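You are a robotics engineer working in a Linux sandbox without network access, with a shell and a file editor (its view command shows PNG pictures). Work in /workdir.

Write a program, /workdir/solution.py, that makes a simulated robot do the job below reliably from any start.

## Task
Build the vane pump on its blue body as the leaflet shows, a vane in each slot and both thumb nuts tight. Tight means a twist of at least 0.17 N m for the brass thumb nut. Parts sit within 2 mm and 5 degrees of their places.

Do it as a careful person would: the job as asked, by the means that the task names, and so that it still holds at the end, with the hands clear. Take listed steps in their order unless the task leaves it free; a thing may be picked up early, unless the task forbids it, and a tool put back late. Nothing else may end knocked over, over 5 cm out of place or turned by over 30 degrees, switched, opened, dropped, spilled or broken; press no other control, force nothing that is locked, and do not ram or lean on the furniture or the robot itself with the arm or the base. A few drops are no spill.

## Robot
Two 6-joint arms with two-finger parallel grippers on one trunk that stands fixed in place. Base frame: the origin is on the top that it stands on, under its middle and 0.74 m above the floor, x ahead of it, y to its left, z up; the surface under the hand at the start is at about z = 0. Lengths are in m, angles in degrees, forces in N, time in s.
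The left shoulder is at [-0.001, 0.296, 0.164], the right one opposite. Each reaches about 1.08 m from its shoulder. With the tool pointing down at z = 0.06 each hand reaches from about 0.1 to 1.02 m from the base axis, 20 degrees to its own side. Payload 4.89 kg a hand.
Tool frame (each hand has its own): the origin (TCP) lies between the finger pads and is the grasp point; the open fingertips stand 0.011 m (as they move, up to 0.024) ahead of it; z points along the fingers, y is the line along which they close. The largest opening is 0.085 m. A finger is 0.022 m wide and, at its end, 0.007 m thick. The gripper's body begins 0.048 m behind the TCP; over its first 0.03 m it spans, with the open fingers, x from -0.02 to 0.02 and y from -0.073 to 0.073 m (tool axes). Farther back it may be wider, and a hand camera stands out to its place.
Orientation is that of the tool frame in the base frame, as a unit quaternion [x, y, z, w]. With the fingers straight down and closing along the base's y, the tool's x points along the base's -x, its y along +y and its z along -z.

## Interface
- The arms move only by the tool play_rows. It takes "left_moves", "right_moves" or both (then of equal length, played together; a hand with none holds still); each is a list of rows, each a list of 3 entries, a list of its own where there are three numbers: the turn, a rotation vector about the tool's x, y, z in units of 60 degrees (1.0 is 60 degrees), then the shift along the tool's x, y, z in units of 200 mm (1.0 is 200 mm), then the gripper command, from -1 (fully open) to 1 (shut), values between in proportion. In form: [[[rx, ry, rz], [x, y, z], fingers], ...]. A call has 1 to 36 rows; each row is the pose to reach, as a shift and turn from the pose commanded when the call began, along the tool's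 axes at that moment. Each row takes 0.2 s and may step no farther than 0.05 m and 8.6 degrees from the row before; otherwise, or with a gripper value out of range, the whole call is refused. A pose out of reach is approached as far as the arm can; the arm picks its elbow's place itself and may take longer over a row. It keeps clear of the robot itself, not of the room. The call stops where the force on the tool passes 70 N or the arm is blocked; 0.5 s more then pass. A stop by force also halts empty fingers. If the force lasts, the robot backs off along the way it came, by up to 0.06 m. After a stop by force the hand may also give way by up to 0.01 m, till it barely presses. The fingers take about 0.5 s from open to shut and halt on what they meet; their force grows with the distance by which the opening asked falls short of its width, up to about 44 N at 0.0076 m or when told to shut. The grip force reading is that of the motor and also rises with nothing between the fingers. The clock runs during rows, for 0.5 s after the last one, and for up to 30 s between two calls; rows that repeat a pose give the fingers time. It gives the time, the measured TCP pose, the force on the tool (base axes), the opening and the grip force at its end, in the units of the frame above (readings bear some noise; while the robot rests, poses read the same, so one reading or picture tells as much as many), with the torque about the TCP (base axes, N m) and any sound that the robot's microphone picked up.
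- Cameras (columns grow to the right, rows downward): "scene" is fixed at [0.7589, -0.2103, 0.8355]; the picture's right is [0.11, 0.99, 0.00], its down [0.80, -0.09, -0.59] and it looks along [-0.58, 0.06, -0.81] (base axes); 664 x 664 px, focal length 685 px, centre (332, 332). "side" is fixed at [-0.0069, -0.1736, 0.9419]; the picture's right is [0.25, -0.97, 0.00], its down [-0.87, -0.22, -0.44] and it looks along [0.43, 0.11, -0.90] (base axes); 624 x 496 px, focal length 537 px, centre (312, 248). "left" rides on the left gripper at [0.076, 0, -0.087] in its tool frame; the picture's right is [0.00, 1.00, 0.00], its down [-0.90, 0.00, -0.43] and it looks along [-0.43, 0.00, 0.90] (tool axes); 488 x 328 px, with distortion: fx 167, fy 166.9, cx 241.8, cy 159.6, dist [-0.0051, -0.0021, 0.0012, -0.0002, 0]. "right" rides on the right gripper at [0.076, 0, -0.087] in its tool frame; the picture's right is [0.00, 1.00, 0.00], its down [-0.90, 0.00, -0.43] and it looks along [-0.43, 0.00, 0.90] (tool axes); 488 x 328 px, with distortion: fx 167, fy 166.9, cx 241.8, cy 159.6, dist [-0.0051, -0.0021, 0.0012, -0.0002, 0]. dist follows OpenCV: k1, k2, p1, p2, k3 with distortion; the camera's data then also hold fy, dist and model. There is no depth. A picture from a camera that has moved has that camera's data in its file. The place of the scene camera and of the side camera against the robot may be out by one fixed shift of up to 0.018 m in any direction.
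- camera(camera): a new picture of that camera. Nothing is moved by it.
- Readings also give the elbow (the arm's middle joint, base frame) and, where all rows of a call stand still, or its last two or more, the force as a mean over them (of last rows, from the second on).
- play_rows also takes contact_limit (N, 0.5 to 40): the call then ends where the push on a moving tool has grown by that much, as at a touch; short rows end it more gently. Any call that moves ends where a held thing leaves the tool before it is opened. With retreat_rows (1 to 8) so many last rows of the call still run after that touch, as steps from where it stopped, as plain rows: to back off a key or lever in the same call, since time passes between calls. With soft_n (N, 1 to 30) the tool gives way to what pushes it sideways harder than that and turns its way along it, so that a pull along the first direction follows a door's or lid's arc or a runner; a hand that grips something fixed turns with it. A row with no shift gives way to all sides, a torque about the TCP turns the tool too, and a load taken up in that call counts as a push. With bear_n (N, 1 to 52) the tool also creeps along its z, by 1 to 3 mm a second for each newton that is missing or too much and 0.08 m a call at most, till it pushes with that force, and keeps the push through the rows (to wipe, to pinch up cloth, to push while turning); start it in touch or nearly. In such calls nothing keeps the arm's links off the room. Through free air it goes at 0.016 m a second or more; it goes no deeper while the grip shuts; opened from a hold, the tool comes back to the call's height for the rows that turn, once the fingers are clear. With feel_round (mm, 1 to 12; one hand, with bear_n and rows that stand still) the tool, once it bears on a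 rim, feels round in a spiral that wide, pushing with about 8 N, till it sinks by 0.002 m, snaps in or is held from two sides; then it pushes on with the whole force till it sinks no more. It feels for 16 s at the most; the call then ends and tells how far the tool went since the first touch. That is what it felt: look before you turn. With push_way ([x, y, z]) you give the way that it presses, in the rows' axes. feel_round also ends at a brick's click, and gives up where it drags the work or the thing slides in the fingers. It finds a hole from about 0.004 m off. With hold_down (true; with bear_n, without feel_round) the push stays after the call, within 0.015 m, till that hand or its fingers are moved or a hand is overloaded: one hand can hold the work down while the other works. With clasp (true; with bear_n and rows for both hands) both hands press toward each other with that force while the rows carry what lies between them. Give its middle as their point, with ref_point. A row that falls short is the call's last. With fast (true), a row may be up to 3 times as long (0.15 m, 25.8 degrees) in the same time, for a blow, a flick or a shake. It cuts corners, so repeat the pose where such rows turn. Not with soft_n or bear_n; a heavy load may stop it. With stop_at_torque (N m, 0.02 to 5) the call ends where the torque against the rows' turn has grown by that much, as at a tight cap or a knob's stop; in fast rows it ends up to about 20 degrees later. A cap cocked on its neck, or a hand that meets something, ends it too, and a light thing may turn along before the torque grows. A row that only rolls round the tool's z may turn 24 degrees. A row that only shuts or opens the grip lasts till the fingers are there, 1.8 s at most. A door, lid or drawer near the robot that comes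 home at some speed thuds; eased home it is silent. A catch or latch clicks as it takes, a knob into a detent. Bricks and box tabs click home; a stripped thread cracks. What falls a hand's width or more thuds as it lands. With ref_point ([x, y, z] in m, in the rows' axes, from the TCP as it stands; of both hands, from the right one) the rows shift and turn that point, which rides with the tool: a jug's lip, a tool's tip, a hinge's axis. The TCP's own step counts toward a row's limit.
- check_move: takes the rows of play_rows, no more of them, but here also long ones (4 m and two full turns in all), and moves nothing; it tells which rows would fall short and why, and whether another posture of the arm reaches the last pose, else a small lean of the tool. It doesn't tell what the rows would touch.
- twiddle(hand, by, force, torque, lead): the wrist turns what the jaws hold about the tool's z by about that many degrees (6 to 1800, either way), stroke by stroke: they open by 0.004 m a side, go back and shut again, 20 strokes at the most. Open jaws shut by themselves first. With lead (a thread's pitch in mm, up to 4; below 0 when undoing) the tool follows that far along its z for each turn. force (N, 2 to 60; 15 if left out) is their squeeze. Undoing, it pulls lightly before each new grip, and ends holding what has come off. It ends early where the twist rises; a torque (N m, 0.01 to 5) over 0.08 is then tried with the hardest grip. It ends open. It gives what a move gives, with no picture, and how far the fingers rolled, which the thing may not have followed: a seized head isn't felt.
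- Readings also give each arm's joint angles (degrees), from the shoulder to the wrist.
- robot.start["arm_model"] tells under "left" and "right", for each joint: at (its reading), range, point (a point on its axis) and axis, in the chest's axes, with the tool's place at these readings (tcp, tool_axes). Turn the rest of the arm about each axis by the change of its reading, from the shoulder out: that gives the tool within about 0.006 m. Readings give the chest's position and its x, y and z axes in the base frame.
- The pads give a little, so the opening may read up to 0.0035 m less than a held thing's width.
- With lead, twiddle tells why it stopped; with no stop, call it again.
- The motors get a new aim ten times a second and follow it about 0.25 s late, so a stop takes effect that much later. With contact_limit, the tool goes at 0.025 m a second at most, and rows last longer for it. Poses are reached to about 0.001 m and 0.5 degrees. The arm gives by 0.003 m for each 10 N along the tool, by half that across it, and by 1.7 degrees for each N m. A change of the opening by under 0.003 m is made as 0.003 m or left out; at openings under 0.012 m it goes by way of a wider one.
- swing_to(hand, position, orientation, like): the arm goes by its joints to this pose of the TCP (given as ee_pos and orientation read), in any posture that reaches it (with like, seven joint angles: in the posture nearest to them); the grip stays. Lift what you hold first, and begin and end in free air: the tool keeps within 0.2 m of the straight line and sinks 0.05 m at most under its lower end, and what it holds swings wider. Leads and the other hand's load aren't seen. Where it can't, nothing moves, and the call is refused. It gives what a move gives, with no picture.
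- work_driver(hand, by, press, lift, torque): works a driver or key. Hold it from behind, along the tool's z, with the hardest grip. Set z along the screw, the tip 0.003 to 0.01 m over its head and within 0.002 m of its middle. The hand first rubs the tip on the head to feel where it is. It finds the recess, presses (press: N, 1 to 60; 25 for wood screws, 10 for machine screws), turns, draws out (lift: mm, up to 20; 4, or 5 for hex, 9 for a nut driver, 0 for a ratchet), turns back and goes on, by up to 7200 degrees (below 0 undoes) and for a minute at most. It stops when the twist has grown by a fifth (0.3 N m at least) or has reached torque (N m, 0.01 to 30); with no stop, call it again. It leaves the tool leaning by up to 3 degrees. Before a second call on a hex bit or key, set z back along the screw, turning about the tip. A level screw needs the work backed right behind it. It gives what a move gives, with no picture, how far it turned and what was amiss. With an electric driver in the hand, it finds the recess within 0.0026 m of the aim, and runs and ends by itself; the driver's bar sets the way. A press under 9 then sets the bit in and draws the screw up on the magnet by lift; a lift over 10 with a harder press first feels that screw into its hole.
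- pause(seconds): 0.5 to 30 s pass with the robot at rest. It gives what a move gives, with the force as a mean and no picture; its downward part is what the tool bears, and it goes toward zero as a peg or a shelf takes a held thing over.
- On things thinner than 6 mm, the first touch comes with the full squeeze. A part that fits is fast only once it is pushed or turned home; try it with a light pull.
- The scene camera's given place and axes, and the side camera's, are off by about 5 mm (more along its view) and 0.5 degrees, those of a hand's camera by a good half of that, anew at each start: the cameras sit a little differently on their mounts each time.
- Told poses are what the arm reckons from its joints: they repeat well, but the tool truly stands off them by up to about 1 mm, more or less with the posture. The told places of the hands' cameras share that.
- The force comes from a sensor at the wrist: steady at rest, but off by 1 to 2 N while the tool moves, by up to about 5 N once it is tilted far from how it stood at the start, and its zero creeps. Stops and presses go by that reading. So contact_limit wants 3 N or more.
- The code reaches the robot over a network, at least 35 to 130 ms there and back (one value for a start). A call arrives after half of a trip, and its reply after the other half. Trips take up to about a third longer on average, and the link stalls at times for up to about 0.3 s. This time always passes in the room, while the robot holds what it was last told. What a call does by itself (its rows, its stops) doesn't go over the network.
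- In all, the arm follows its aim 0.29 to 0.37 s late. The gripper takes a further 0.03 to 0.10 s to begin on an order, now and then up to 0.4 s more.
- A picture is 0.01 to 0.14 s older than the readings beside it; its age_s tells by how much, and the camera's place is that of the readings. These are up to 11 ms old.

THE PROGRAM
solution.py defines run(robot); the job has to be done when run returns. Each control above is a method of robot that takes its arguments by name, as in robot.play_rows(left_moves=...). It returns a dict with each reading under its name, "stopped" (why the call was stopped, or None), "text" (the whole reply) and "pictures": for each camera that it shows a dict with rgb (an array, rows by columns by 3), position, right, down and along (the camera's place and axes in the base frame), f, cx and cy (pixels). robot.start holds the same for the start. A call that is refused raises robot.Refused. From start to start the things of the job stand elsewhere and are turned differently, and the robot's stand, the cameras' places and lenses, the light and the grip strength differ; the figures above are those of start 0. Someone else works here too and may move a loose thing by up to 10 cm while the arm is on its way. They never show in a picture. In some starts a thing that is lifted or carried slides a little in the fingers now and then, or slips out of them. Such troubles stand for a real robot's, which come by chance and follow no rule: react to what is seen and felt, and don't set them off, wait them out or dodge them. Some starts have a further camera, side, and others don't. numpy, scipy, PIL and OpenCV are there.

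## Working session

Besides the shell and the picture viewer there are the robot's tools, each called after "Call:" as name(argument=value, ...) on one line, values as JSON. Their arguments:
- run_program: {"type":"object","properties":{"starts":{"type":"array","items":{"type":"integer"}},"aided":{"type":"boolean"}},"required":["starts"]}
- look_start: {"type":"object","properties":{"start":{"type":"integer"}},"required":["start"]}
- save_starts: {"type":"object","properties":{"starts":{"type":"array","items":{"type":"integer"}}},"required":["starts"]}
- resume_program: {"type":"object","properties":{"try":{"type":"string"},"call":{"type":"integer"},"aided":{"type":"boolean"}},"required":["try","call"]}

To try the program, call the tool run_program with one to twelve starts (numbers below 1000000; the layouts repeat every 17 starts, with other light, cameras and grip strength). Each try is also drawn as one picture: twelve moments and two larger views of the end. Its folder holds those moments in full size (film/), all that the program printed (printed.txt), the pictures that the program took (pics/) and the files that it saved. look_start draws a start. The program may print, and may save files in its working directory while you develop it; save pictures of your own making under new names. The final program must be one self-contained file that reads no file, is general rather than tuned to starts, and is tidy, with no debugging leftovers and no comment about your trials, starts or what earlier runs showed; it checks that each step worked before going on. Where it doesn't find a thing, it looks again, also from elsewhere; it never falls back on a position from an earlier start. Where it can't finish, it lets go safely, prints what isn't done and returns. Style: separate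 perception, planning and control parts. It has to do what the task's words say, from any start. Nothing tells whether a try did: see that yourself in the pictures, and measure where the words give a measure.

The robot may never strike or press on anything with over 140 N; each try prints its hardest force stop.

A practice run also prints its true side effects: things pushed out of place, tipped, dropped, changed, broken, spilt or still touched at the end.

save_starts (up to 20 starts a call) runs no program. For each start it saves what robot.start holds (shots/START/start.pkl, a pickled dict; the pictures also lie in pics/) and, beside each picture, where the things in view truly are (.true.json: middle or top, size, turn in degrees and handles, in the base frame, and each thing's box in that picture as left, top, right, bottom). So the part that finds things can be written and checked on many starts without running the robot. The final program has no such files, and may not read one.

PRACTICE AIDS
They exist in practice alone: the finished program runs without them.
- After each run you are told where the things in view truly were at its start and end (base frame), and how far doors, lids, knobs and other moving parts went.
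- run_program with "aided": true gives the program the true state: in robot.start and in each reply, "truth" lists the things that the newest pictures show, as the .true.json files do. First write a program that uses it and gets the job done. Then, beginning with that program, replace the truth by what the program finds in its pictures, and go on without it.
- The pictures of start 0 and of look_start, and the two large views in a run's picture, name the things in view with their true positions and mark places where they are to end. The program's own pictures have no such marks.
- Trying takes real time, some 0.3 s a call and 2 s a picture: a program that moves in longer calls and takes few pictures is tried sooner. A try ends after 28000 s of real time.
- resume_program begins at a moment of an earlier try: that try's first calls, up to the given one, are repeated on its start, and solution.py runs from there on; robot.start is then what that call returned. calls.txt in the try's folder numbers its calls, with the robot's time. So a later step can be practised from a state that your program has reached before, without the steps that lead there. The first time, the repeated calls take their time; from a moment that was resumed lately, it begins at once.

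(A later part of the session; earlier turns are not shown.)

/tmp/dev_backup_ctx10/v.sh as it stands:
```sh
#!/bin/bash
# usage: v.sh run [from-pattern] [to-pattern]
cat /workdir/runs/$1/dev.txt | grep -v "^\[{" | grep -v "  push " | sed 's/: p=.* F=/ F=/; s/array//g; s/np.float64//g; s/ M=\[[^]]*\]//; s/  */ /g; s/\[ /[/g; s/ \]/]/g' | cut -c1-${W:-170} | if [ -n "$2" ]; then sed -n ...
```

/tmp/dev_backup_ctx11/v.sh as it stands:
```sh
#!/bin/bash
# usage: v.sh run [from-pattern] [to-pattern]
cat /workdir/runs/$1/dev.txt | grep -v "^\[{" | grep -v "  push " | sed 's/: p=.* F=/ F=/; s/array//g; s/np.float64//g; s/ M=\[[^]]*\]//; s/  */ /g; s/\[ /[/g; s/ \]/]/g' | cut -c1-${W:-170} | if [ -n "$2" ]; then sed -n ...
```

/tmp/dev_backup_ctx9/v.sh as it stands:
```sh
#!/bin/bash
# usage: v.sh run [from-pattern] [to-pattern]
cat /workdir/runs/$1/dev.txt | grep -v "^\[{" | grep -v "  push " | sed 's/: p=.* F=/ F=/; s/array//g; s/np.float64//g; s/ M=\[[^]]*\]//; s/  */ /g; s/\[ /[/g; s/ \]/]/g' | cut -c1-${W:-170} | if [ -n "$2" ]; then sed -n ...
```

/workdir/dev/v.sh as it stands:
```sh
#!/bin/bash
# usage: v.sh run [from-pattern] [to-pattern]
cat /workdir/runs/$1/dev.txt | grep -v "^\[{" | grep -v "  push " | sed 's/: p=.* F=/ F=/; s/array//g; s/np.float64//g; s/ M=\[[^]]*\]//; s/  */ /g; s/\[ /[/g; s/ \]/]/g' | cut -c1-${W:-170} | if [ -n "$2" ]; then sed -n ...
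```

Call:
run_program(starts=[2,5,7,13], aided=true)

```text
start 2: the program ran to its end; ended at 2485 s after 1102 calls; force stops 0; side effects: none; picture: runs/063_start2/film.png
truly, at the start (base frame, m): pump dowel middle [0.259, 0.056, 0.029], turned 176.0 degrees; pump dowel middle [0.253, -0.039, 0.029], turned 176.0 degrees; hex drive shaft middle [0.256, 0.008, 0.053], turned -94.0 degrees; slotted rotor middle [0.243, 0.382, 0.013], turned -116.0 degrees; carbon vane middle [0.173, 0.062, 0.018], turned -94.0 degrees; carbon vane middle [0.17, 0.014, 0.018], turned -94.0 degrees; carbon vane middle [0.167, -0.034, 0.018], turned -94.0 degrees; carbon vane middle [0.211, 0.06, 0.018], turned -94.0 degrees; carbon vane middle [0.208, 0.012, 0.018], turned -94.0 degrees; carbon vane middle [0.205, -0.036, 0.018], turned -94.0 degrees; black cam ring middle [0.057, 0.161, 0.013], turned 45.0 degrees; pump cover middle [0.395, 0.309, 0.013], turned -149.0 degrees; brass thumb nut middle [0.383, 0.195, 0.011], turned -46.0 degrees; brass thumb nut middle [0.434, -0.053, 0.011], turned -8.0 degrees; vane holder middle [0.216, 0.011, 0.007], turned -94.0 degrees; vane pump leaflet middle [0.61, 0.197, 0.133], turned -84.0 degrees
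truly, at the end (base frame, m): pump dowel middle [0.333, 0.17, 0.05], turned -178.0 degrees; pump dowel middle [0.253, 0.129, 0.05], turned 180.0 degrees; hex drive shaft middle [0.29, 0.155, 0.056], turned -88.0 degrees; slotted rotor middle [0.29, 0.155, 0.053], turned -149.0 degrees; carbon vane middle [0.29, 0.175, 0.053], turned -90.0 degrees; carbon vane middle [0.272, 0.165, 0.053], turned 153.0 degrees; carbon vane middle [0.273, 0.145, 0.053], turned -150.0 degrees; carbon vane middle [0.291, 0.135, 0.053], turned -88.0 degrees; carbon vane middle [0.307, 0.146, 0.053], turned 152.0 degrees; carbon vane middle [0.307, 0.165, 0.053], turned -147.0 degrees; black cam ring middle [0.293, 0.155, 0.053], turned -90.0 degrees; pump cover middle [0.293, 0.155, 0.079], turned -90.0 degrees; brass thumb nut middle [0.306, 0.112, 0.086], turned -89.0 degrees; brass thumb nut middle [0.274, 0.198, 0.086], turned -48.0 degrees; vane holder middle [0.216, 0.011, 0.007], turned -94.0 degrees; vane pump leaflet middle [0.61, 0.197, 0.133], turned -84.0 degrees
dowel 1: let go at 3.
shaft: let go at -3.
cam ring: let go at 3.
rotor: let go at -3.
vane 1: let go at -3.
vane 3: let go at 6.
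vane 4: let go at -3.
vane 6: let go at 6.
cover: let go at -3.
thumb nut 1: let go at 3.
The pump is built and both thumb nuts are tight.

start 5: the program ran to its end; ended at 5402 s after 2409 calls; force stops 0; side effects: none; picture: runs/063_start5/film.png
truly, at the start (base frame, m): pump dowel middle [0.287, -0.086, 0.029], turned -172.0 degrees; pump dowel middle [0.3, -0.181, 0.029], turned -172.0 degrees; hex drive shaft middle [0.294, -0.134, 0.053], turned -82.0 degrees; slotted rotor middle [0.182, 0.287, 0.013], turned -169.0 degrees; carbon vane middle [0.202, -0.098, 0.018], turned -82.0 degrees; carbon vane middle [0.209, -0.146, 0.018], turned -82.0 degrees; carbon vane middle [0.215, -0.193, 0.018], turned -82.0 degrees; carbon vane middle [0.239, -0.093, 0.018], turned -82.0 degrees; carbon vane middle [0.246, -0.14, 0.018], turned -82.0 degrees; carbon vane middle [0.253, -0.188, 0.018], turned -82.0 degrees; black cam ring middle [0.153, 0.033, 0.013], turned -119.0 degrees; pump cover middle [0.34, 0.249, 0.013], turned 109.0 degrees; brass thumb nut middle [0.384, 0.019, 0.011], turned -103.0 degrees; brass thumb nut middle [0.311, -0.268, 0.011], turned -124.0 degrees; vane pump leaflet middle [0.596, 0.079, 0.133], turned -92.0 degrees; bright steel gear middle [0.35, -0.34, 0.006], turned -91.0 degrees
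truly, at the end (base frame, m): 
dowel 1: let go at 3.
shaft: let go at -8.
cam ring: let go at -3.
rotor: let go at -3.
vane 1: let go at 2.
vane 3: let go at 15.
vane 3: the top of the vane 3 is felt +4.1 mm from its height.
vane 3: the top of the vane 3 is felt +4.3 mm from its height.
solution.py:2026: UserWarning: Gimbal lock detected. Setting third angle to zero since it is not possible to uniquely determine all angles.
  plan = self.first_possible(part.place, lambda hand: relocations(
vane 4: let go at 2.
vane 6: the fingers met something beside the vane.
vane 6: the fingers met something beside the vane.
vane 6: let go at 15.
vane 6: the top of the vane 6 is felt +4.6 mm from its height.
vane 6: the top of the vane 6 is felt +4.4 mm from its height.
vane 6: the vane is out of reach.
vane 6: the vane is out of reach.
vane 6: the vane doesn't go in.
vane 6: the vane doesn't go in.
vane 6: the vane doesn't go in.
vane 6: the vane doesn't go in.
vane 6: the vane doesn't go in.
vane 6: the vane doesn't go in.
vane 6: the vane doesn't go in.
vane 6: the vane doesn't go in.
vane 6: the vane doesn't go in.
vane 6: the vane doesn't go in.
vane 6: the vane doesn't go in.
vane 6: the vane doesn't go in.
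vane 6: the vane doesn't go in.
Stopped: the vane 6 couldn't be fitted. Not done: vane 6, cover, thumb nut 1, thumb nut 2.

start 7: the program ran to its end; ended at 4517 s after 1959 calls; force stops 0; side effects: none; picture: runs/063_start7/film.png
truly, at the start (base frame, m): pump dowel middle [0.353, -0.096, 0.029], turned 159.0 degrees; pump dowel middle [0.318, -0.185, 0.029], turned 159.0 degrees; hex drive shaft middle [0.335, -0.141, 0.053], turned -111.0 degrees; slotted rotor middle [0.187, 0.261, 0.013], turned -30.0 degrees; carbon vane middle [0.273, -0.064, 0.018], turned -111.0 degrees; carbon vane middle [0.255, -0.109, 0.018], turned -111.0 degrees; carbon vane middle [0.238, -0.154, 0.018], turned -111.0 degrees; carbon vane middle [0.308, -0.078, 0.018], turned -111.0 degrees; carbon vane middle [0.291, -0.123, 0.018], turned -111.0 degrees; carbon vane middle [0.273, -0.168, 0.018], turned -111.0 degrees; black cam ring middle [0.148, 0.051, 0.013], turned -179.0 degrees; pump cover middle [0.355, 0.273, 0.013], turned -94.0 degrees; brass thumb nut middle [0.382, 0.126, 0.011], turned -14.0 degrees; brass thumb nut middle [0.465, -0.028, 0.011], turned -91.0 degrees; vane pump leaflet middle [0.609, 0.064, 0.133], turned -89.0 degrees; bright steel gear middle [0.35, -0.34, 0.006], turned -91.0 degrees
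truly, at the end (base frame, m): pump dowel middle [0.333, 0.07, 0.05], turned 180.0 degrees; pump dowel middle [0.253, 0.029, 0.05], turned -180.0 degrees; hex drive shaft middle [0.29, 0.055, 0.056], turned -114.0 degrees; slotted rotor middle [0.291, 0.055, 0.053], turned -114.0 degrees; carbon vane middle [0.401, 0.054, 0.013], turned 0.0 degrees; carbon vane middle [0.32, 0.175, 0.013], turned -31.0 degrees; carbon vane middle [0.24, 0.175, 0.013], turned -30.0 degrees; carbon vane middle [0.159, -0.106, 0.013], turned -120.0 degrees; carbon vane middle [0.159, 0.015, 0.013], turned -120.0 degrees; carbon vane middle [0.16, 0.135, 0.013], turned -30.0 degrees; black cam ring middle [0.293, 0.055, 0.053], turned -90.0 degrees; pump cover middle [0.355, 0.273, 0.013], turned -94.0 degrees; brass thumb nut middle [0.382, 0.126, 0.011], turned -14.0 degrees; brass thumb nut middle [0.465, -0.028, 0.011], turned -91.0 degrees; vane holder middle [0.298, -0.126, 0.007], turned -112.0 degrees; yellow brass gear middle [0.255, -0.34, 0.006], turned -93.0 degrees
dowel 1: let go at 3.
shaft: let go at -8.
cam ring: let go at -3.
rotor: the part slipped from the fingers.
rotor: let go at -8.
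vane 1: let go at 15.
vane 1: the top of the vane 1 is felt +25.6 mm from its height.
vane 1: the top of the vane 1 is felt +25.6 mm from its height.
vane 1: the vane doesn't go in.
vane 1: the vane met something above its seat.
vane 1: the part slipped from the fingers.
vane 1: the vane met something above its seat.
vane 1: the vane met something above its seat.
vane 1: the vane met something above its seat.
vane 1: the vane met something above its seat.
vane 1: the vane met something above its seat.
vane 1: the vane met something above its seat.
vane 1: the vane met something above its seat.
vane 1: the vane met something above its seat.
vane 1: the vane met something above its seat.
vane 1: the vane met something above its seat.
vane 1: the vane met something above its seat.
vane 1: the vane met something above its seat.
vane 1: the vane met something above its seat.
vane 1: the vane met something above its seat.
vane 1: the vane met something above its seat.
vane 1: the vane is out of reach.
vane 1: the vane doesn't go in.
vane 1: the vane doesn't go in.
Stopped: the vane 1 couldn't be fitted. Not done: vane 1, vane 2, vane 3, vane 4, vane 5, vane 6, cover, thumb nut 1, thumb nut 2.

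start 13: the program ran to its end; ended at 3559 s after 1690 calls; force stops 0; side effects: none; picture: runs/063_start13/film.png
truly, at the start (base frame, m): pump dowel middle [0.444, -0.144, 0.029], turned 178.0 degrees; pump dowel middle [0.44, -0.24, 0.029], turned 178.0 degrees; hex drive shaft middle [0.442, -0.192, 0.053], turned -92.0 degrees; slotted rotor middle [0.396, 0.091, 0.013], turned 159.0 degrees; carbon vane middle [0.358, -0.14, 0.018], turned -92.0 degrees; carbon vane middle [0.356, -0.188, 0.018], turned -92.0 degrees; carbon vane middle [0.354, -0.236, 0.018], turned -92.0 degrees; carbon vane middle [0.396, -0.142, 0.018], turned -92.0 degrees; carbon vane middle [0.394, -0.19, 0.018], turned -92.0 degrees; carbon vane middle [0.392, -0.238, 0.018], turned -92.0 degrees; black cam ring middle [0.219, 0.064, 0.013], turned 7.0 degrees; pump cover middle [0.345, 0.212, 0.013], turned 88.0 degrees; brass thumb nut middle [0.195, -0.155, 0.011], turned -24.0 degrees; brass thumb nut middle [0.456, 0.006, 0.011], turned 34.0 degrees; vane pump leaflet middle [0.609, 0.01, 0.133], turned -83.0 degrees; vane holder middle [0.402, -0.19, 0.007], turned -92.0 degrees
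truly, at the end (base frame, m): pump dowel middle [0.333, -0.029, 0.05], turned 145.0 degrees; pump dowel middle [0.253, -0.071, 0.05], turned 150.0 degrees; hex drive shaft middle [0.29, -0.045, 0.056], turned -46.0 degrees; slotted rotor middle [0.29, -0.044, 0.053], turned -166.0 degrees; carbon vane middle [0.398, -0.045, 0.013], turned 1.0 degrees; carbon vane middle [0.159, -0.005, 0.013], turned -120.0 degrees; carbon vane middle [0.319, 0.075, 0.013], turned -120.0 degrees; carbon vane middle [0.214, -0.256, 0.003], turned 96.0 degrees; carbon vane middle [0.239, 0.115, 0.013], turned 60.0 degrees; carbon vane middle [0.279, -0.164, 0.013], turned 30.0 degrees; black cam ring middle [0.293, -0.045, 0.053], turned -90.0 degrees; pump cover middle [0.345, 0.212, 0.013], turned 88.0 degrees; brass thumb nut middle [0.195, -0.155, 0.011], turned -24.0 degrees; brass thumb nut middle [0.456, 0.006, 0.011], turned 34.0 degrees; vane pump leaflet middle [0.609, 0.01, 0.133], turned -83.0 degrees; vane holder middle [0.404, -0.19, 0.007], turned -92.0 degrees
dowel 1: let go at 3.
shaft: let go at 3.
cam ring: let go at 3.
rotor: let go at -3.
vane 1: let go at 15.
vane 2: the vane doesn't go in.
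vane 2: the vane doesn't go in.
vane 2: the vane doesn't go in.
vane 2: the vane doesn't go in.
vane 2: the vane doesn't go in.
vane 2: the vane doesn't go in.
vane 2: the vane doesn't go in.
vane 2: the vane doesn't go in.
vane 2: the part slipped from the fingers.
vane 2: the vane doesn't go in.
vane 2: the vane doesn't go in.
vane 2: the part slipped from the fingers.
vane 2: the vane doesn't go in.
vane 2: the part slipped from the fingers.
vane 2: the vane doesn't go in.
vane 2: the vane doesn't go in.
vane 2: the vane doesn't go in.
vane 2: the part slipped from the fingers.
vane 2: the vane doesn't go in.
vane 2: the vane doesn't go in.
vane 2: the vane doesn't go in.
Stopped: the vane 2 couldn't be fitted. Not done: vane 2, vane 3, vane 4, vane 5, vane 6, cover, thumb nut 1, thumb nut 2.
```

```bash
cd /workdir/dev; cp final_v3.py ../solution.py; for s in 7 13; do echo "--- $s"; W=200 ./v.sh 063_start$s "DROPPED shaft" "== vane 1" | grep -v "check \|holder\|  push\|opened" | head -48; done
```

```text
--- 7
DROPPED shaft -8
 441.7 r TROUBLE let go at -8 F=[0. -0.1 -0.2] w=27.9 g=0.0 
== shaft recover
 stock [291. 55.] [51, 52, 53]
 slot shaft [336. -141.] 0.0 0
 last shaft [336. -141.] 0.0 0
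 fits shaft [51, 52, 53] [([291, 55, 55], 0, (0.51), 134), ([291, 55, 54], 1, (0.43), 133), ([291, 55, 56], 180, (0.25), 97), ([279, 37, 88], 180, (0.2), 115)] T [([290, 55, 56], 0)]
 fits shaft [54, 55, 56] [([291, 55, 55], 1, (0.49), 92), ([291, 55, 55], 1, (0.45), 93), ([291, 55, 56], 1, (0.38), 93), ([290, 56, 55], 180, (0.34), 63)] T [([290, 55, 56], 0)]
 stock [291. 55.] [57, 58, 59]
 slot shaft [336. -141.] 0.0 0
 last shaft [336. -141.] 0.0 0
 fits shaft [57, 58, 59] [([291, 55, 56], 0, (0.46), 133), ([292, 57, 55], 180, (0.23), 97), ([298, 53, 48], 90, (0.2), 292), ([293, 57, 88], 180, (0.2), 139)] T [([290, 55, 56], 0)]
 fits shaft [60, 61, 62] [([291, 55, 55], 1, (0.5), 93), ([291, 55, 55], 1, (0.49), 93), ([291, 55, 55], 1, (0.4), 93), ([291, 55, 55], 0, (0.36), 93)] T [([290, 55, 56], 0)]
 stock [313. -43.] [63, 64, 65]
 slot shaft [336. -141.] 0.02 162
 last shaft [337. -142.] 0.02 163
 fits shaft [63, 64, 65] [([290, 55, 55], 0, (0.5), 142), ([291, 56, 54], 1, (0.46), 144), ([290, 54, 55], 180, (0.35), 117), ([291, 45, 48], 90, (0.22), 237)] T [([290, 55, 56], 0)]
 fits shaft [66, 67, 68] [([291, 55, 56], 0, (0.45), 93), ([290, 55, 55], 0, (0.45), 93), ([291, 54, 55], 0, (0.41), 94), ([290, 55, 56], 1, (0.39), 93)] T [([290, 55, 56], 0)]
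 => [289.69 55.41 6.77] [25.74 0.73 0.81] 0.51 T d=[-0.5 -0.1 1.2] yaw=-1 tilt=0
 642.6 r pressed, proud 0.10 F=[0.1 -0.2 -0.8] w=0.0 g=27.9 
 inspected 69 [-0.01 0.19 -0.] [0.21 0. 0.] 0.55 60 T d=[-0.5 -0.1 1.2] yaw=-1 tilt=0
== cam ring 
 plan right grasp [0. 0. 25.15] [-107.5 -0. 0.] w 80.0 goal [290.94 55.06 40.] [-89.83 0. 0.] drop 0 leans 0 0
 located 70 [148.12 53.67 0.] [-179.19 0. 0.] 0.81 447 T d=[-0.2 0.1 0.] yaw=0 tilt=0
 located 71 [147.91 54.09 0.] [-179.02 0. 0.] 0.77 869 T d=[0. -0.3 0.] yaw=0 tilt=0
 658.4 r shut F=[0. -0.7 -0.6] w=80.0 g=33.8 
 in hand 72 [0.51 0.34 0.] [-0.06 0. 0.] 0.76 363 T d=[-1.1 -0.2 -0.] yaw=-0 tilt=0
 in hand 73 [-0.02 0.02 0.33] [-0.05 0.14 0.] 0.8 363 T d=[-0.6 0.2 0.1] yaw=-0 tilt=0
DROPPED cam ring -3
 671.5 r TROUBLE let go at -3 F=[0. -0.5 -0.9] w=85.3 g=0.1 
== cam ring recover
 stock [291. 55.] [74, 75, 76]
 last cam ring [148. 54.] 0.02 747
 last cam ring [291. 55.] 0.69 1177
 701.8 r pressed, proud 0.56 F=[0.3 -0.7 -0.3] w=0.0 g=25.8 
 inspected 77 [-0.28 0.13 0.] [0.1 0. 0.] 0.73 357 T d=[-1.1 0.2 0.] yaw=-0 tilt=0
== rotor 
 plan right grasp [0. 0. 38.53] [30. -0. 0.] w 53.4 goal [290.94 55.06 40.] [30.17 0. 0.] drop 10 leans 0 0
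 located 78 [187.08 261.41 0.] [30.1 0. 0.] 0.84 233 T d=[-0.1 -0.4 0.] yaw=-0 tilt=0
 located 79 [187.19 261.56 0.] [30.07 0. 0.] 0.83 453 T d=[-0.2 -0.6 0.] yaw=-0 tilt=0
 718.3 r shut F=[1. -0.3 -0.4] w=53.6 g=33.4 
 in hand 80 [-0.14 0.28 0.] [-0.07 0. 0.] 0.78 192 T d=[-1.2 -0.5 -0.1] yaw=-0 tilt=0
 721.8 r TROUBLE the part slipped from the fingers F=[0.2 -0.6 -0.8] w=0.0 g=25.2 ['stopped in row 5 (right hand): the held thing left the tool; the commanded pose is now the measured one']
== rotor recover
 stock [187. 262.] [81, 82, 83]
 last rotor [186. 261.] 0.22 707
 last rotor [291. 53.] 0.36 51
 fits rotor [81, 82, 83] [([190, 257, 13], 0, (0.83), 700), ([190, 258, 12], 1, (0.79), 705), ([189, 252, 25], 89, (0.22), 298), ([189, 251, 26], 90, (0.19), 195)] T [([190, 257, 13], 0)]
--- 13
DROPPED shaft 3
 480.8 r TROUBLE let go at 3 F=[0.3 0.2 0.3] w=28.0 g=0.0 
== shaft recover
 stock [291. -46.] [51, 52, 53]
 slot shaft [441. -191.] 0.02 134
 last shaft [441. -191.] 0.02 134
 fits shaft [51, 52, 53] [([290, -46, 56], 0, (0.46), 136), ([290, -46, 55], 180, (0.28), 95), ([289, -45, 88], 180, (0.19), 139), ([288, -61, 88], 180, (0.18), 129)] T [([290, -45, 56], 0)]
 fits shaft [54, 55, 56] [([290, -46, 55], 0, (0.43), 63), ([272, -20, 88], 0, (0.24), 104), ([257, -16, 48], 90, (0.2), 187), ([257, -16, 48], 90, (0.19), 194)] T [([290, -45, 56], 0)]
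 stock [291. -46.] [57, 58, 59]
 slot shaft [441. -192.] 0.02 133
 last shaft [441. -192.] 0.02 133
 fits shaft [57, 58, 59] [([290, -46, 55], 0, (0.44), 135), ([291, -46, 54], 1, (0.39), 135), ([290, -46, 55], 180, (0.28), 98), ([288, -61, 88], 180, (0.2), 130)] T [([290, -45, 56], 0)]
 fits shaft [60, 61, 62] [([290, -46, 55], 0, (0.43), 63), ([291, -46, 55], 0, (0.41), 63), ([272, -20, 89], 1, (0.21), 104), ([272, -20, 88], 0, (0.2), 105)] T [([290, -45, 56], 0)]
 stock [367. -119.] [63, 64, 65]
 slot shaft [443. -192.] 0.02 128
 last shaft [443. -192.] 0.02 129
 fits shaft [63, 64, 65] [([291, -46, 55], 0, (0.44), 217), ([291, -46, 55], 2, (0.44), 222), ([511, 9, 8], 90, (0.03), 206), ([292, -45, 55], 180, (0.31), 182)] T [([290, -45, 56], 0)]
 fits shaft [66, 67, 68] [([291, -46, 55], 0, (0.45), 63), ([257, -16, 48], 90, (0.22), 184), ([286, -20, 48], 90, (0.19), 255), ([257, -22, 48], 90, (0.18), 179)] T [([290, -45, 56], 0)]
 stock [443. -192.] [69, 70, 71]
 slot shaft [442. -193.] 0.03 157
 last shaft [443. -192.] 0.03 156
 fits shaft [69, 70, 71] [([291, -45, 56], 180, (0.44), 115), ([531, -122, 8], 90, (-0.03), 238), ([537, -106, 8], 90, (-0.03), 209), ([531, -126, 8], 90, (-0.04), 240)] T [([290, -45, 56], 0)]
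 fits shaft [72, 73, 74] [([290, -46, 55], 0, (0.44), 63), ([257, -16, 48], 90, (0.22), 187), ([315, -75, 48], 90, (0.2), 221), ([257, -22, 48], 90, (0.17), 180)] T [([290, -45, 56], 0)]
 stock [430. -46.] [75, 76, 77]
 slot shaft [445. -195.] 0.1 192
 last shaft [445. -195.] 0.1 192
 fits shaft [75, 76, 77] [([290, -46, 56], 0, (0.58), 187), ([290, -46, 55], 2, (0.54), 191), ([292, -45, 56], 180, (0.37), 162), ([540, -73, 48], 180, (-0.03), 250)] T [([290, -45, 56], 0)]
 fits shaft [78, 79, 80] [([290, -46, 55], 0, (0.39), 63), ([256, -16, 48], 90, (0.24), 189), ([273, -21, 88], 0, (0.22), 104), ([273, -21, 89], 2, (0.19), 99)] T [([290, -45, 56], 0)]
 => [290.49 -46.08 7.35] [17.17 0.05 -0.21] 0.58 T d=[-0.5 0.9 0.7] yaw=-1 tilt=0
 850.5 r pressed, proud -0.07 F=[0.7 -0.1 1.] w=0.0 g=22.0 
 inspected 81 [-0.1 -0.12 0.] [-0.01 0. 0.] 0.62 57 T d=[-0.5 0.9 0.7] yaw=-1 tilt=0
== cam ring 
 plan right grasp [0. 0. 25.15] [72.5 -0. 0.] w 80.0 goal [290.98 -45.85 40.] [-90.08 0. 0.] drop 0 leans 0 0
 located 82 [220.24 60.4 0.] [7.27 0. 0.] 0.75 442 T d=[-0.9 0.9 0.] yaw=-0 tilt=0
 located 83 [220.02 60.76 0.] [7.29 0. 0.] 0.72 860 T d=[-0.7 0.5 0.] yaw=-0 tilt=0
 866.2 r shut F=[1.1 0.6 1.] w=80.1 g=32.0 
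 in hand 84 [0.26 0.16 0.] [-0.13 0. -0.] 0.7 362 T d=[-0.7 0.5 0.2] yaw=-0 tilt=0
 in hand 85 [-0.31 -0.13 0.33] [0.09 -0.34 0.16] 0.71 363 T d=[-0.9 1. 0.4] yaw=-0 tilt=0
DROPPED cam ring 3
 879.0 r TROUBLE let go at 3 F=[0.7 -0.2 0.4] w=85.1 g=0.0 
== cam ring recover
 stock [291. -46.] [86, 87, 88]
 last cam ring [220. 59.] 0.01 971
 last cam ring [291. -45.] 0.67 1183
 908.1 r pressed, proud 0.33 F=[0.6 -0.2 1.2] w=0.0 g=24.6 
 inspected 89 [0.14 0.49 0.] [-0.05 0. 0.] 0.7 374 T d=[-0.4 0.5 0.] yaw=0 tilt=0
== rotor 
 plan right grasp [0. 0. 38.53] [-30. 0. -0.] w 53.4 goal [290.98 -45.85 40.] [89.92 0. 0.] drop 10 leans 0 0
```

```bash
cd /workdir/dev; W=230 ./v.sh 063_start5 "DROPPED vane 3" | grep -v "check \|holder\|  push\|opened\|   slot vane\|located\|in hand\|shut" | head -90
```

```text
DROPPED vane 3 15
 1215.6 r TROUBLE let go at 15 F=[0.3 0.7 -0.3] w=16.8 g=0.0 
== vane 3 recover
 stock [307. 64.] [120, 121, 122]
 slot vane [239. -96.] 0.03 79
 slot vane [246. -140.] 0.07 37
 slot vane [252. -191.] 0.03 38
 last vane [252. -191.] 0.03 38
 fits vane [120, 121, 122] [([272, 65, 53], 0, (0.4), 62), ([274, 37, 68], 90, (0.35), 164), ([307, 51, 68], 90, (0.26), 159), ([327, 195, 13], 0, (0.2), 158)] T [([275, 38, 69], 89), ([308, 52, 69], 90)]
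 fits vane [123, 124, 125] [([306, 62, 53], 0, (0.37), 57), ([274, 36, 68], 90, (0.37), 85), ([282, 40, 79], 0, (0.34), 63), ([272, 66, 54], 5, (0.32), 66)] T [([275, 38, 69], 89), ([308, 52, 69], 90)]
 slot lightness [(126, 0.38), (127, 0.38)] T r=[248.1, 59.5, 14.1, -3.0, 4.5, 188.7]
 1308.0 r pressed, proud 4.14 F=[0.4 1.3 1.2] w=0.0 g=32.9 
 1317.3 r pressed, proud 4.14 F=[-0.2 1.4 0.6] w=0.0 g=33.0 
 1318.6 r TROUBLE the top of the vane 3 is felt +4.1 mm from its height F=[0.3 1. -0.6] w=0.0 g=34.6 
== vane 3 recover
 stock [307. 64.] [128, 129, 130]
 slot vane [239. -95.] 0.02 79
 slot vane [246. -140.] 0.06 37
 slot vane [254. -190.] 0.03 38
 last vane [307. 64.] 0.33 86
 fits vane [128, 129, 130] [([274, 37, 68], 90, (0.33), 159), ([274, 64, 53], 0, (0.29), 61), ([307, 50, 68], 90, (0.16), 159), ([298, 37, 79], 0, (0.17), 104)] T [([275, 38, 69], 89), ([307, 51, 69], 90)]
 fits vane [131, 132, 133] [([274, 65, 53], 0, (0.37), 57), ([274, 65, 53], 5, (0.35), 57), ([274, 37, 68], 90, (0.25), 129), ([274, 37, 68], 90, (0.23), 129)] T [([275, 38, 69], 89), ([307, 51, 69], 90)]
 slot lightness [(134, 0.36), (135, 0.39)] T r=[248.1, 59.5, 12.7, -4.0, 4.5, 188.7]
 1404.6 r pressed, proud 4.37 F=[0.9 1.1 0.8] w=0.0 g=32.9 
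 1412.9 r pressed, proud 4.27 F=[0.5 0.8 1.4] w=0.0 g=33.0 
 1414.2 r TROUBLE the top of the vane 3 is felt +4.3 mm from its height F=[-0.1 1.4 -0.2] w=0.0 g=34.4 
== vane 3 recover
 stock [307. 64.] [136, 137, 138]
 slot vane [239. -97.] 0.03 79
 slot vane [247. -140.] 0.07 37
 slot vane [254. -187.] 0.04 38
 last vane [307. 63.] 0.27 82
 fits vane [136, 137, 138] [([274, 64, 53], 0, (0.29), 61), ([274, 37, 68], 90, (0.27), 159), ([306, 49, 68], 90, (0.1), 154), ([298, 37, 79], 0, (0.17), 103)] T [([275, 38, 69], 89), ([307, 50, 69], 90)]
 fits vane [139, 140, 141] [([307, 49, 68], 90, (0.39), 102), ([307, 49, 68], 91, (0.37), 106), ([307, 63, 53], 0, (0.29), 59), ([291, 73, 53], 0, (0.41), 69)] T [([275, 38, 69], 89), ([307, 50, 69], 90)]
 stock [307. 64.] [142, 143, 144]
 slot vane [238. -98.] 0.03 79
 slot vane [247. -143.] 0.06 37
 slot vane [251. -197.] 0.04 40
 last vane [307. 64.] 0.29 83
 fits vane [142, 143, 144] [([273, 64, 54], 4, (0.33), 60), ([272, 65, 53], 0, (0.32), 59), ([306, 49, 68], 90, (0.12), 158), ([274, 37, 68], 90, (0.27), 164)] T [([275, 38, 69], 89), ([307, 50, 69], 90)]
 fits vane [145, 146, 147] [([306, 49, 68], 90, (0.62), 102), ([307, 49, 68], 91, (0.6), 103), ([273, 64, 54], 4, (0.54), 72), ([305, 62, 53], 0, (0.28), 57)] T [([275, 38, 69], 89), ([307, 50, 69], 90)]
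 => [304.42 61.42 68.45] [9.09 0. 90.] 0.62 T d=[0.5 1.4 0.6] yaw=-0 tilt=90
 pinches {'left': 18, 'right': 18} spots 8
 plan right grasp [0. 22.77 30.] [90. 90. 0.] w 14.8 goal [406.5 -117.67 2.45] [-150. 0. 90.] drop 0.0 leans 0 0
 1556.8 r down [0.05447637 -0.13500572 -0.83552808] F=[0.6 1.1 0.6] w=18.5 g=0.0 
 1577.2 r set down [-0.25 0.18 0.1] [-0.06 0.17 -0.03] F=[0.5 1.2 0.7] w=14.7 g=42.7 
 stock [400. -106.] [148, 149, 150]
== vane 3 
 plan right grasp [0. 0. 40.41] [180. -0. 0.] w 4.9 goal [307.15 63.66 40.] [-150.1 0. 0.] drop 12 leans 0 0
 before entry False [-0.36 -0.02 27.82] [0.36 -0.1 -0.03]
 1620.2 r inserted foot [-0.32 -0.16 25.82] [0.36 -0.1 -0.03] F=[0.6 1.2 1.] w=4.9 g=40.6 ["stopped in row 4 (right hand): the force on the tool changed by as much as was asked; the commanded pose now lies on the row's line, as fa
 1623.0 r bearing 10 F=[1.8 2.7 7.7] w=4.9 g=40.1 
 1624.9 r borne foot [0.27 0.08 25.82] [-0.11 -0.1 -0.03] F=[0.5 1.4 0.8] w=4.9 g=39.9 
 1629.9 r bearing 12 F=[0. 1.1 1.2] w=4.9 g=40.0 ['the right tool went since the first touch: [0.001, -0.001, -0.0168]', 'stopped in row 10 (right hand): it sank and bears again, or is held from two sides; the commanded pose is no
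 1631.9 r felt round foot [0.26 1.19 9.22] [-0.25 -0.43 -0.12] F=[-0.2 0.6 2.6] w=4.9 g=40.1 
 1649.3 r pressed, proud -0.14 F=[-0.5 1.6 0.9] w=0.0 g=34.4 
 inspected 155 [0.04 0.28 0.] [-0.16 0. 0.] 0.68 21 T d=[0.8 0.3 0.] yaw=-2 tilt=0
== vane 4 
 plan right grasp [0. 0. 40.41] [180. -0. 0.] w 4.9 goal [289.67 73.79 40.] [-90.1 0. 0.] drop 12 leans 0 0
DROPPED vane 4 2
 1678.3 r TROUBLE let go at 2 F=[0.2 0.3 0.3] w=16.8 g=0.1 
== vane 4 recover
 stock [290. 74.] [160, 161, 162]
 slot vane [240. -95.] 0.06 79
 slot vane [246. -140.] 0.07 37
 slot vane [254. -191.] 0.04 39
 slot vane [201. -100.] 0.06 82
 slot vane [209. -145.] 0.05 58
 last vane [209. -145.] 0.05 58
 fits vane [160, 161, 162] [([273, 45, 53], 0, (0.32), 69), ([274, 37, 68], 90, (0.3), 160), ([297, 105, 20], 0, (0.23), 82), ([273, 63, 79], 0, (0.22), 106)] T [([274, 39, 69], 89), ([401, -105, 3], 90)]
 fits vane [163, 164, 165] [([274, 62, 78], 4, (0.46), 83), ([291, 76, 53], 0, (0.39), 45), ([274, 37, 68], 90, (0.38), 146), ([291, 76, 53], 0, (0.37), 45)] T [([274, 39, 69], 89), ([401, -105, 3], 90)]
 slot lightness [(166, 0.37), (167, 0.52)] T r=[248.1, 176.3, 20.1, 22.0, 10.2, 188.7]
 1767.3 r pressed, proud -0.24 F=[0.4 1. 0.5] w=0.0 g=34.7 
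 inspected 168 [-0.06 -0.26 0.] [0.11 0. 0.] 0.53 19 T d=[1.3 3.2 0.] yaw=-3 tilt=0
== vane 5 
 plan right grasp [0. 0. 40.41] [180. -0. 0.] w 4.9 goal [272.16 63.72 40.] [149.9 0. 0.] drop 12 leans 0 0
 before entry False [0.11 0.08 26.95] [0.08 -0.47 0.12]
 1798.9 r inserted foot [-0.15 -0.07 11.65] [0.08 -0.47 0.12] F=[0.6 1.7 0.1] w=4.9 g=39.8 
 1818.5 r pressed, proud -0.26 F=[0.5 1.1 0.8] w=0.0 g=34.5 
 inspected 173 [-0.14 -0.01 0.] [-0.03 0. 0.] 0.59 21 T d=[0.8 1.3 0.] yaw=-2 tilt=0
== vane 6 
 pinches {'left': 62, 'right': 61} spots 8
 plan right grasp [0. 21.35 -6.74] [-90. 35. -180.] w 14.8 goal [400. -146.41 26.] [-90. 0. 180.] drop 0.0 leans 55 35
 1835.5 r touched [-0.36268676 0.01678539 18.1773151] F=[-1.2 2.1 0.1] w=26.9 g=0.2 ["stopped in row 29 (right hand): the force on the tool changed by as much as was asked; the commanded pose now lies on the row's line, as far alo
 1835.5 r TROUBLE the fingers met something beside the vane F=[-1.2 2.1 0.1] w=26.9 g=0.2 ["stopped in row 29 (right hand): the force on the tool changed by as much as was asked; the commanded pose now lies on the row's line, as f
== vane 6 recover
 stock [400. -106.] [174, 175, 176]
 slot vane [240. -95.] 0.08 77
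 slot vane [245. -142.] 0.05 78
 slot vane [252. -188.] 0.06 61
```

```bash
cd /workdir/dev; sed -n 95,400p p4_planning.py
```

```text
def is_alike(kind, place, other):
    """Whether a part lies about the same way at two poses."""
    miss = transform(place, kind.solid.middle) - transform(other, kind.solid.middle)
    alignment = place[:3, 2] @ other[:3, 2]
    return length(miss) < 4 and (abs(alignment) if kind.two_ended else alignment) > 0.98


def leaflet_steps():
    steps = [Step(f"dowel {n + 1}", DOWELS, pose(*hole, DOWEL_FOOT), BODY_TOP, BODY_TOP - 1.4, (0, 0, 48))
             for n, hole in enumerate(DOWEL_HOLES)]
    steps += [Step("shaft", SHAFTS, pose(z=SHAFT_FOOT), BODY_TOP, BODY_TOP - 15, (0, 0, 96)),
              Step("cam ring", RINGS, pose(z=BODY_TOP), STUD_TOP, BODY_TOP + 4, (*polar(35, 252), 26)),
              Step("rotor", ROTORS, pose(z=BODY_TOP), SHAFT_FOOT + 96, RING_TOP - 6, (*polar(28, 90), 26))]
    steps += [Step(f"vane {n + 1}", VANES, pose(*polar(VANE_CIRCLE, 60 * n), BODY_TOP, 60 * n), RING_TOP, RING_TOP - 5,
                   (7, 0, 26)) for n in range(6)]
    steps += [Step("cover", COVERS, pose(z=RING_TOP), SHAFT_FOOT + 96, RING_TOP + 3, (*polar(30, 252), 9))]
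    steps += [Step(f"thumb nut {n + 1}", NUTS, pose(*stud, COVER_TOP), STUD_TOP, STUD_TOP - 1.5, (0, 0, 21))
              for n, stud in enumerate(STUDS)]
    return steps


STEPS = leaflet_steps()


def bore_beyond(seat):
    """About how far from the shaft's axis the cam ring's bore lies, in line with a vane's seat."""
    return BORE.radius + BORE.centre @ seat[:2, 0]


@dataclass
class Plan:
    """How a hand moves a part: the tool's pose in the part's frame, the width between the pads,
    the part's pose at the end, and the height above that at which the hand lets go."""
    hand: Hand
    kind: Kind
    grasp: np.ndarray
    width: float
    goal: np.ndarray
    drop: float = 0.0

    @property
    def opening(self):
        return self.kind.opening(self.width)

    @property
    def held(self):
        """The part's pose while the hand holds it."""
        return self.hand.tool @ inverse(self.grasp)

    @property
    def carrying_height(self):
        """The tool's height at which the part passes over everything, however the hand is turned on the way."""
        points = transform(inverse(self.grasp), self.kind.solid.points)
        below = np.linalg.norm(points, axis=1).max() if lean_of(self.grasp) > 18 else points[:, 2].max()
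        return max(TRAVEL_HEIGHT, CLEAR_HEIGHT + below)


def clearance(tool, opening, obstacles):
    """About how far the gripper stays from the bench and from these (solid, pose) pairs."""
    corners, hulls = gripper_shape(round(opening))
    corners = transform(tool, corners)
    gap = corners[:, 2].min()
    for solid, place in obstacles:
        if gap > 0 and apart(place, tool) < solid.radius + 200:
            points = transform(inverse(tool) @ place, solid.points)
            gap = min(gap, solid.distance(transform(inverse(place), corners)).min(),
                      *((points @ planes[:, :3].T + planes[:, 3]).max(1).min() for planes in hulls))
    return float(gap)


def awkwardness(hand, tool):
    """Lower for an easy wrist, and for a hand that keeps back from what stands at the bench's far side."""
    front = transform(tool, gripper_shape(40)[0])[:, 0].max()
    return abs(hand.twist(tool)) / 60 + max(0.0, front - FRONT_LIMIT) / 15


def cheapest_first(options):
    return [option for _, option in sorted(options, key=lambda pair: pair[0])]


# ---- from the bench to the seat

def grasps(hand, kind, place, obstacles, leans):
    """The grasps of a standing part that touch nothing known, the easiest first."""
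    options, opening = [], kind.opening(kind.width)
    for yaw, lean in itertools.product(kind.grip_yaws, leans):
        grasp = kind.grasp(yaw, lean)
        if hand.may_reach(place @ grasp) and clearance(place @ grasp, opening, [(kind.solid, place)]) > 1.5:
            gap = clearance(place @ grasp, opening, obstacles)
            if gap > 1.5:
                options.append((awkwardness(hand, place @ grasp) + max(0.0, 7 - gap) + abs(lean), grasp))
    return cheapest_first(options)


def seatings(hand, kind, seat, grasp, obstacles):
    """A plan for each turn of the seat at which the hand has room to let go."""
    goals = [seat @ pose(yaw=yaw) for yaw in range(0, 360, kind.symmetry or 30)]
    for goal in sorted(goals, key=lambda goal: awkwardness(hand, goal @ grasp)):
        for drop in range((kind.drop + 1) * hand.may_reach(goal @ grasp)):
            tool = shifted(goal, z=drop) @ grasp
            if min(clearance(tool, opening, obstacles) for opening in (kind.width, kind.opening(kind.width))) > 1.5:
                yield Plan(hand, kind, grasp, kind.width, goal, drop)
                break


def fittings(hand, kind, place, seat, obstacles, leans):
    for grasp in grasps(hand, kind, place, obstacles, leans)[:16]:
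        yield from itertools.islice(seatings(hand, kind, seat, grasp, obstacles), 3)


def within_reach(plan, place):
    """Whether the arm can take the part at this pose and bring it to the plan's goal."""
    first, last = shifted(place, z=-2) @ plan.grasp, shifted(plan.goal, z=plan.drop) @ plan.grasp
    over_first, over_last = (at_height(tool, plan.carrying_height) for tool in (first, last))
    return plan.hand.reaches(over_first, first, over_first, over_last, last)


def centred(kind, grasp):
    """The grasp once the shut fingers have brought a standing part to their middle and in line with their pads."""
    grip = pose(z=kind.grip_height, yaw=180 * round(tool_yaw(grasp) / 180) if kind is VANES else tool_yaw(grasp))
    tool = inverse(grip) @ grasp
    return grip @ pose(tool[0, 3], 0, tool[2, 3], pitch=np.degrees(np.arctan2(-tool[0, 2], -tool[2, 2]))) @ DOWN


def plan_touch(hand, spot, obstacles):
    """The tool's pose with the shut fingertips on this spot, or None."""
    options = []
    for yaw, lean in itertools.product(range(0, 360, 15), (0, 8, 16)):
        tool = pose(*spot, yaw, lean) @ pose(z=fingertips(0)) @ DOWN
        if hand.may_reach(tool):
            gap = clearance(shifted(tool, z=5 + lean / 4), 0, obstacles)
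            if gap > 1.5:
                options.append((awkwardness(hand, tool) + max(0.0, 4 - gap) + lean, tool))
    return next((tool for tool in cheapest_first(options)[:40] if hand.reaches(at_height(tool, TRAVEL_HEIGHT), tool)), None)


def strokes(hand, spots, obstacles):
    """Sets of the tool's poses with one corner of the shut fingertips on each of these spots, the easiest first.

    The hand leans back from its way, so that the fingertips ride up over an edge and don't hook on it.
    """
    options, corners = [], box_corners((-10.2, 10.2), (-5, 5), (fingertips(0),))
    obstacles = [(solid, place) for solid, place in obstacles if solid not in (RING, ROTOR, VANE)]
    for yaw, pitch, roll in itertools.product(range(0, 360, 15), (-8, 8), (-16, 16, -10, 10)):
        turn = pose(yaw=yaw, pitch=pitch, roll=roll) @ DOWN
        lowest = min(transform(turn, corners), key=lambda corner: corner[2])
        tools = [shifted(turn, *(spot - lowest)) for spot in spots]
        if turn[:3, 2] @ (spots[-1] - spots[0]) > 0.12 * apart(spots[-1], spots[0]) and all(map(hand.may_reach, tools)):
            gap = min(clearance(shifted(tool, z=-1), 0, obstacles) for tool in tools)
            if gap > 1.5:
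                options.append((awkwardness(hand, tools[0]) + max(0.0, 5 - gap), tools))
    return cheapest_first(options)


# ---- from wherever a part lies to a free spot

PAD_POSTURES = ((0, 0), (0, 8), (0, -8), (20, 11), (-20, -11), (-35, -11), (35, 11), (55, 11), (35, -11), (-35, 11))
PAD_DEPTHS = (8.0, 5.0, 3.3, 1.7)


def holds_at(kind, place):
    """Where the pads can meet a part in this attitude: frames in the part's own with y from pad to pad, and widths."""
    up = place[2, :3]
    level = np.degrees(np.arctan2(up[1], up[0]))
    round_yaws = ALL_ROUND if abs(up[2]) > 0.94 else (level, level + 180)
    holds = [(pose(z=z, yaw=yaw), width) for heights, width, yaws in kind.holds for z in heights
             for yaw in yaws or round_yaws]
    if kind.solid.height < 50:
        yaw = 90 * round(level / 90) if kind is VANES else level
        holds += [(pose(*kind.solid.middle, yaw, roll=roll), kind.solid.height) for roll in (90, -90)]
    return [(hold, width) for hold, width in holds if abs(up @ hold[:3, 1]) < 0.45]


def pinches(hand, kind, place, obstacles):
    """The grasps of a part in any attitude that touch nothing known, as hold, width and grasp, the surest first.

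    A leaning hand takes the part with the lowest corner of its pads, so that it can turn it on the way.
    """
    options = []
    for (hold, width), (lean, across) in itertools.product(holds_at(kind, place), PAD_POSTURES):
        down = -(place @ hold)[2, :3]
        upright = hold @ pose(pitch=np.degrees(np.arctan2(down[0], down[2])))
        for depth in PAD_DEPTHS:
            grasp = upright @ pose(z=depth, pitch=lean) @ pose(across, 0, -fingertips(width))
            tool, opening = place @ grasp, kind.opening(width)
            if not hand.may_reach(tool):
                break
            if clearance(tool, opening, [(kind.solid, place)] + obstacles) > 0.4:
                cramped = max(0.0, 3.4 - clearance(shifted(tool, z=3), opening, obstacles))
                off_middle = length(place_of(hold) - kind.solid.middle)
                cost = (awkwardness(hand, tool) / 2 + 2 * cramped + off_middle / 10 + 8 / depth + abs(across) / 10
                        + 3 * (width == kind.solid.height))
                options.append((cost, (hold, width, grasp)))
                break
    return cheapest_first(options)


def free_spots(hands, body, solid, near, obstacles):
    """Spots on the bench round the pump with room for a part, the roomiest and nearest to a place first."""
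    options = []
    for x, y in itertools.product(range(160, 401, 40), range(-280, 281, 40)):
        spot = np.array([x, body[1, 3] + y])
        room = min(other.distance(transform(inverse(at), [[*spot, 3]]))[0] for other, at in obstacles)
        reaching = sum(290 < length(spot - hand.base) < 860 for hand in hands)
        if reaching and room > solid.radius + 22 and x + max(solid.radius, solid.height / 2) < LEAFLET_FOOT - 25:
            options.append((apart(spot, near) - 3 * min(room, 90) - 150 * reaching, spot))
    return cheapest_first(options)


def can_be_stood_up(hand, kind, place, obstacles):
    """Whether the hand has room to lean toward the upper end of a part that lies at this pose."""
    bearing = np.degrees(np.arctan2(place[1, 2], place[0, 2]))
    tools = (pose(*transform(place, kind.solid.middle)[:2], 10, bearing + 180 * end, 55) @ pose(z=24) @ DOWN
             for end in range(1 + kind.two_ended))
    return any(hand.may_reach(tool) and clearance(shifted(tool, z=10), 35, obstacles) > 6 for tool in tools)


def settings_down(hand, kind, hold, width, grasp, tilt, spots, obstacles):
    """Plans that set a held part on one of the spots, with its axis this far from upright."""
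    turns = [pose(pitch=pitch) @ inverse(at_height(hold, 0)) for pitch in (0, 90, 180, 270)]
    spare = 3.0 if tilt == 0 else -3.0
    for turn in turns:
        rest = kind.solid.resting(turn)
        if (abs(tilt_of(kind.righted(rest)) - tilt) < 1 and lean_of(rest @ grasp) < 58
                and clearance(shifted(rest, z=-spare) @ grasp, width, []) > 0):
            for spot in spots:
                goals = [pose(*spot, 0, yaw) @ rest for yaw in ALL_ROUND]
                goals = cheapest_first((awkwardness(hand, goal @ grasp), goal) for goal in goals
                                       if hand.may_reach(goal @ grasp))
                clear = (goal for goal in goals if (tilt != 90 or can_be_stood_up(hand, kind, goal, obstacles))
                         and clearance(shifted(goal, z=10) @ grasp, kind.opening(width), obstacles) > 6
                         and gap_to(kind.solid, goal, obstacles) > 15)
                yield from (Plan(hand, kind, grasp, width, goal) for goal in itertools.islice(clear, 2))


def relocations(hand, kind, place, grips, tilt, spots, obstacles):
    """Plans for these grips. A part that is held far from its middle sags, so that it can't be stood up that way."""
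    for hold, width, grasp in grips:
        if tilt or tilt_of(place) < 45 or length(place_of(hold) - kind.solid.middle) < 20:
            yield from itertools.islice(settings_down(hand, kind, hold, width, grasp, tilt, spots, obstacles), 4)


def straightenings(hand, kind, under_top, upright, obstacles):
    """Plans for the open fingers to come down round a leaning rod's top and to push it over its hole."""
    way = place_of(inverse(upright) @ under_top)
    for off, side, rise in itertools.product((0, 15, -15, 30, -30), (90, -90), (0, 6)):
        grasp = pose(z=rise) @ kind.grasp(np.degrees(np.arctan2(way[1], way[0])) + side + off, 0)
        plan = Plan(hand, kind, grasp, kind.width + 8, upright)
        if all(hand.may_reach(at @ grasp) and clearance(at @ grasp, plan.opening, obstacles) > 2
               for at in (under_top, upright)):
            yield plan


def drags(hand, kind, place, obstacles):
    """Plans that draw a part toward the open with the shut fingertips on its top, for when no grip has room."""
    def gap(share, bearing):
        moved = shifted(place, *polar(share * DRAG_LENGTH, bearing))
        forward = transform(moved, kind.solid.points)[:, 0]
        return min(gap_to(kind.solid, moved, obstacles), forward.min() - MAST_RADIUS, LEAFLET_FOOT - forward.max())

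    middle, top = transform(place, kind.solid.middle), transform(place, kind.solid.points)[:, 2].max()
    aheads, yaws = (BORE.radius + 3,) if kind is RINGS else (0, 5), (0, 180, 90, 270, 45, 135, 225, 315)
    bearings = cheapest_first((-gap(1, bearing) - gap(2, bearing) / 4, bearing) for bearing in range(0, 360, 15)
                              if min(gap(0.3, bearing), gap(0.6, bearing), gap(1, bearing)) > gap(0, 0) - 1)
    for bearing, ahead, lean, yaw in itertools.product(bearings[:5], aheads, (0, 15, 30), yaws):
        tip = pose(*(middle[:2] + polar(ahead, bearing)), top, bearing + yaw, lean)
        grasp = inverse(place) @ tip @ pose(z=fingertips(0)) @ DOWN
        goal = shifted(place, *polar(DRAG_LENGTH, bearing))
        if all(hand.may_reach(at @ grasp) and clearance(shifted(at, z=1 + lean / 5) @ grasp, 0, obstacles) > 0.5
               for at in (place, goal)):
            yield Plan(hand, kind, grasp, 0.0, goal)


# ---- where to look from

def viewpoints(hand, spot, height, yaws, obstacles):
    """The poses within reach from which the hand's camera sees this spot on the bench, the easiest first."""
    options, leeway = [], min(60.0, 12 + height / 3)
    for yaw, off in itertools.product(yaws, (0, -leeway, leeway)):
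        tool = tool_pose(*(spot + polar(50 + off, yaw)), height, yaw)
        if hand.may_reach(tool) and keeps_off_leaflet(transform(tool, gripper_shape(FULL_OPENING)[0])):
            options.append((awkwardness(hand, tool) + abs(off) / 20, tool))
    return (tool for tool in cheapest_first(options)[:8]
            if (height >= LOOK_HEIGHT or clearance(tool, FULL_OPENING, obstacles) > 12)
            and hand.reaches(at_height(tool, max(height, TRAVEL_HEIGHT + 30)), tool))


def calibration_poses(hand, spot):
    """Poses round a spot with the wrist turned three ways, which show where the camera sits on the tool."""
    for twist, ahead in ((-110, 0), (-110, 60), (0, 60), (0, 0), (110, 0), (110, 60)):
        yaw = hand.heading(tool_pose(*spot, 0, 0)) + twist
        away = spot + polar(ahead, yaw) - hand.base
        tool = tool_pose(*(hand.base + away * max(1.0, 260 / length(away))), LOOK_HEIGHT, yaw)
        if hand.reaches(tool):
            yield tool


def search_spots(trail, body):
    """Spots to look at for a lost part: along its trail, then all over the work area from there outward."""
    grid = [np.array([x, body[1, 3] + y]) for x in (150, 290, 430) for y in range(-450, 451, 150)]
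    spots = []
    for spot in trail + sorted(grid, key=lambda spot: min(apart(spot, near) for near in trail)):
        if all(apart(spot, earlier) > 85 for earlier in spots):
            spots.append(spot)
    return spots
```

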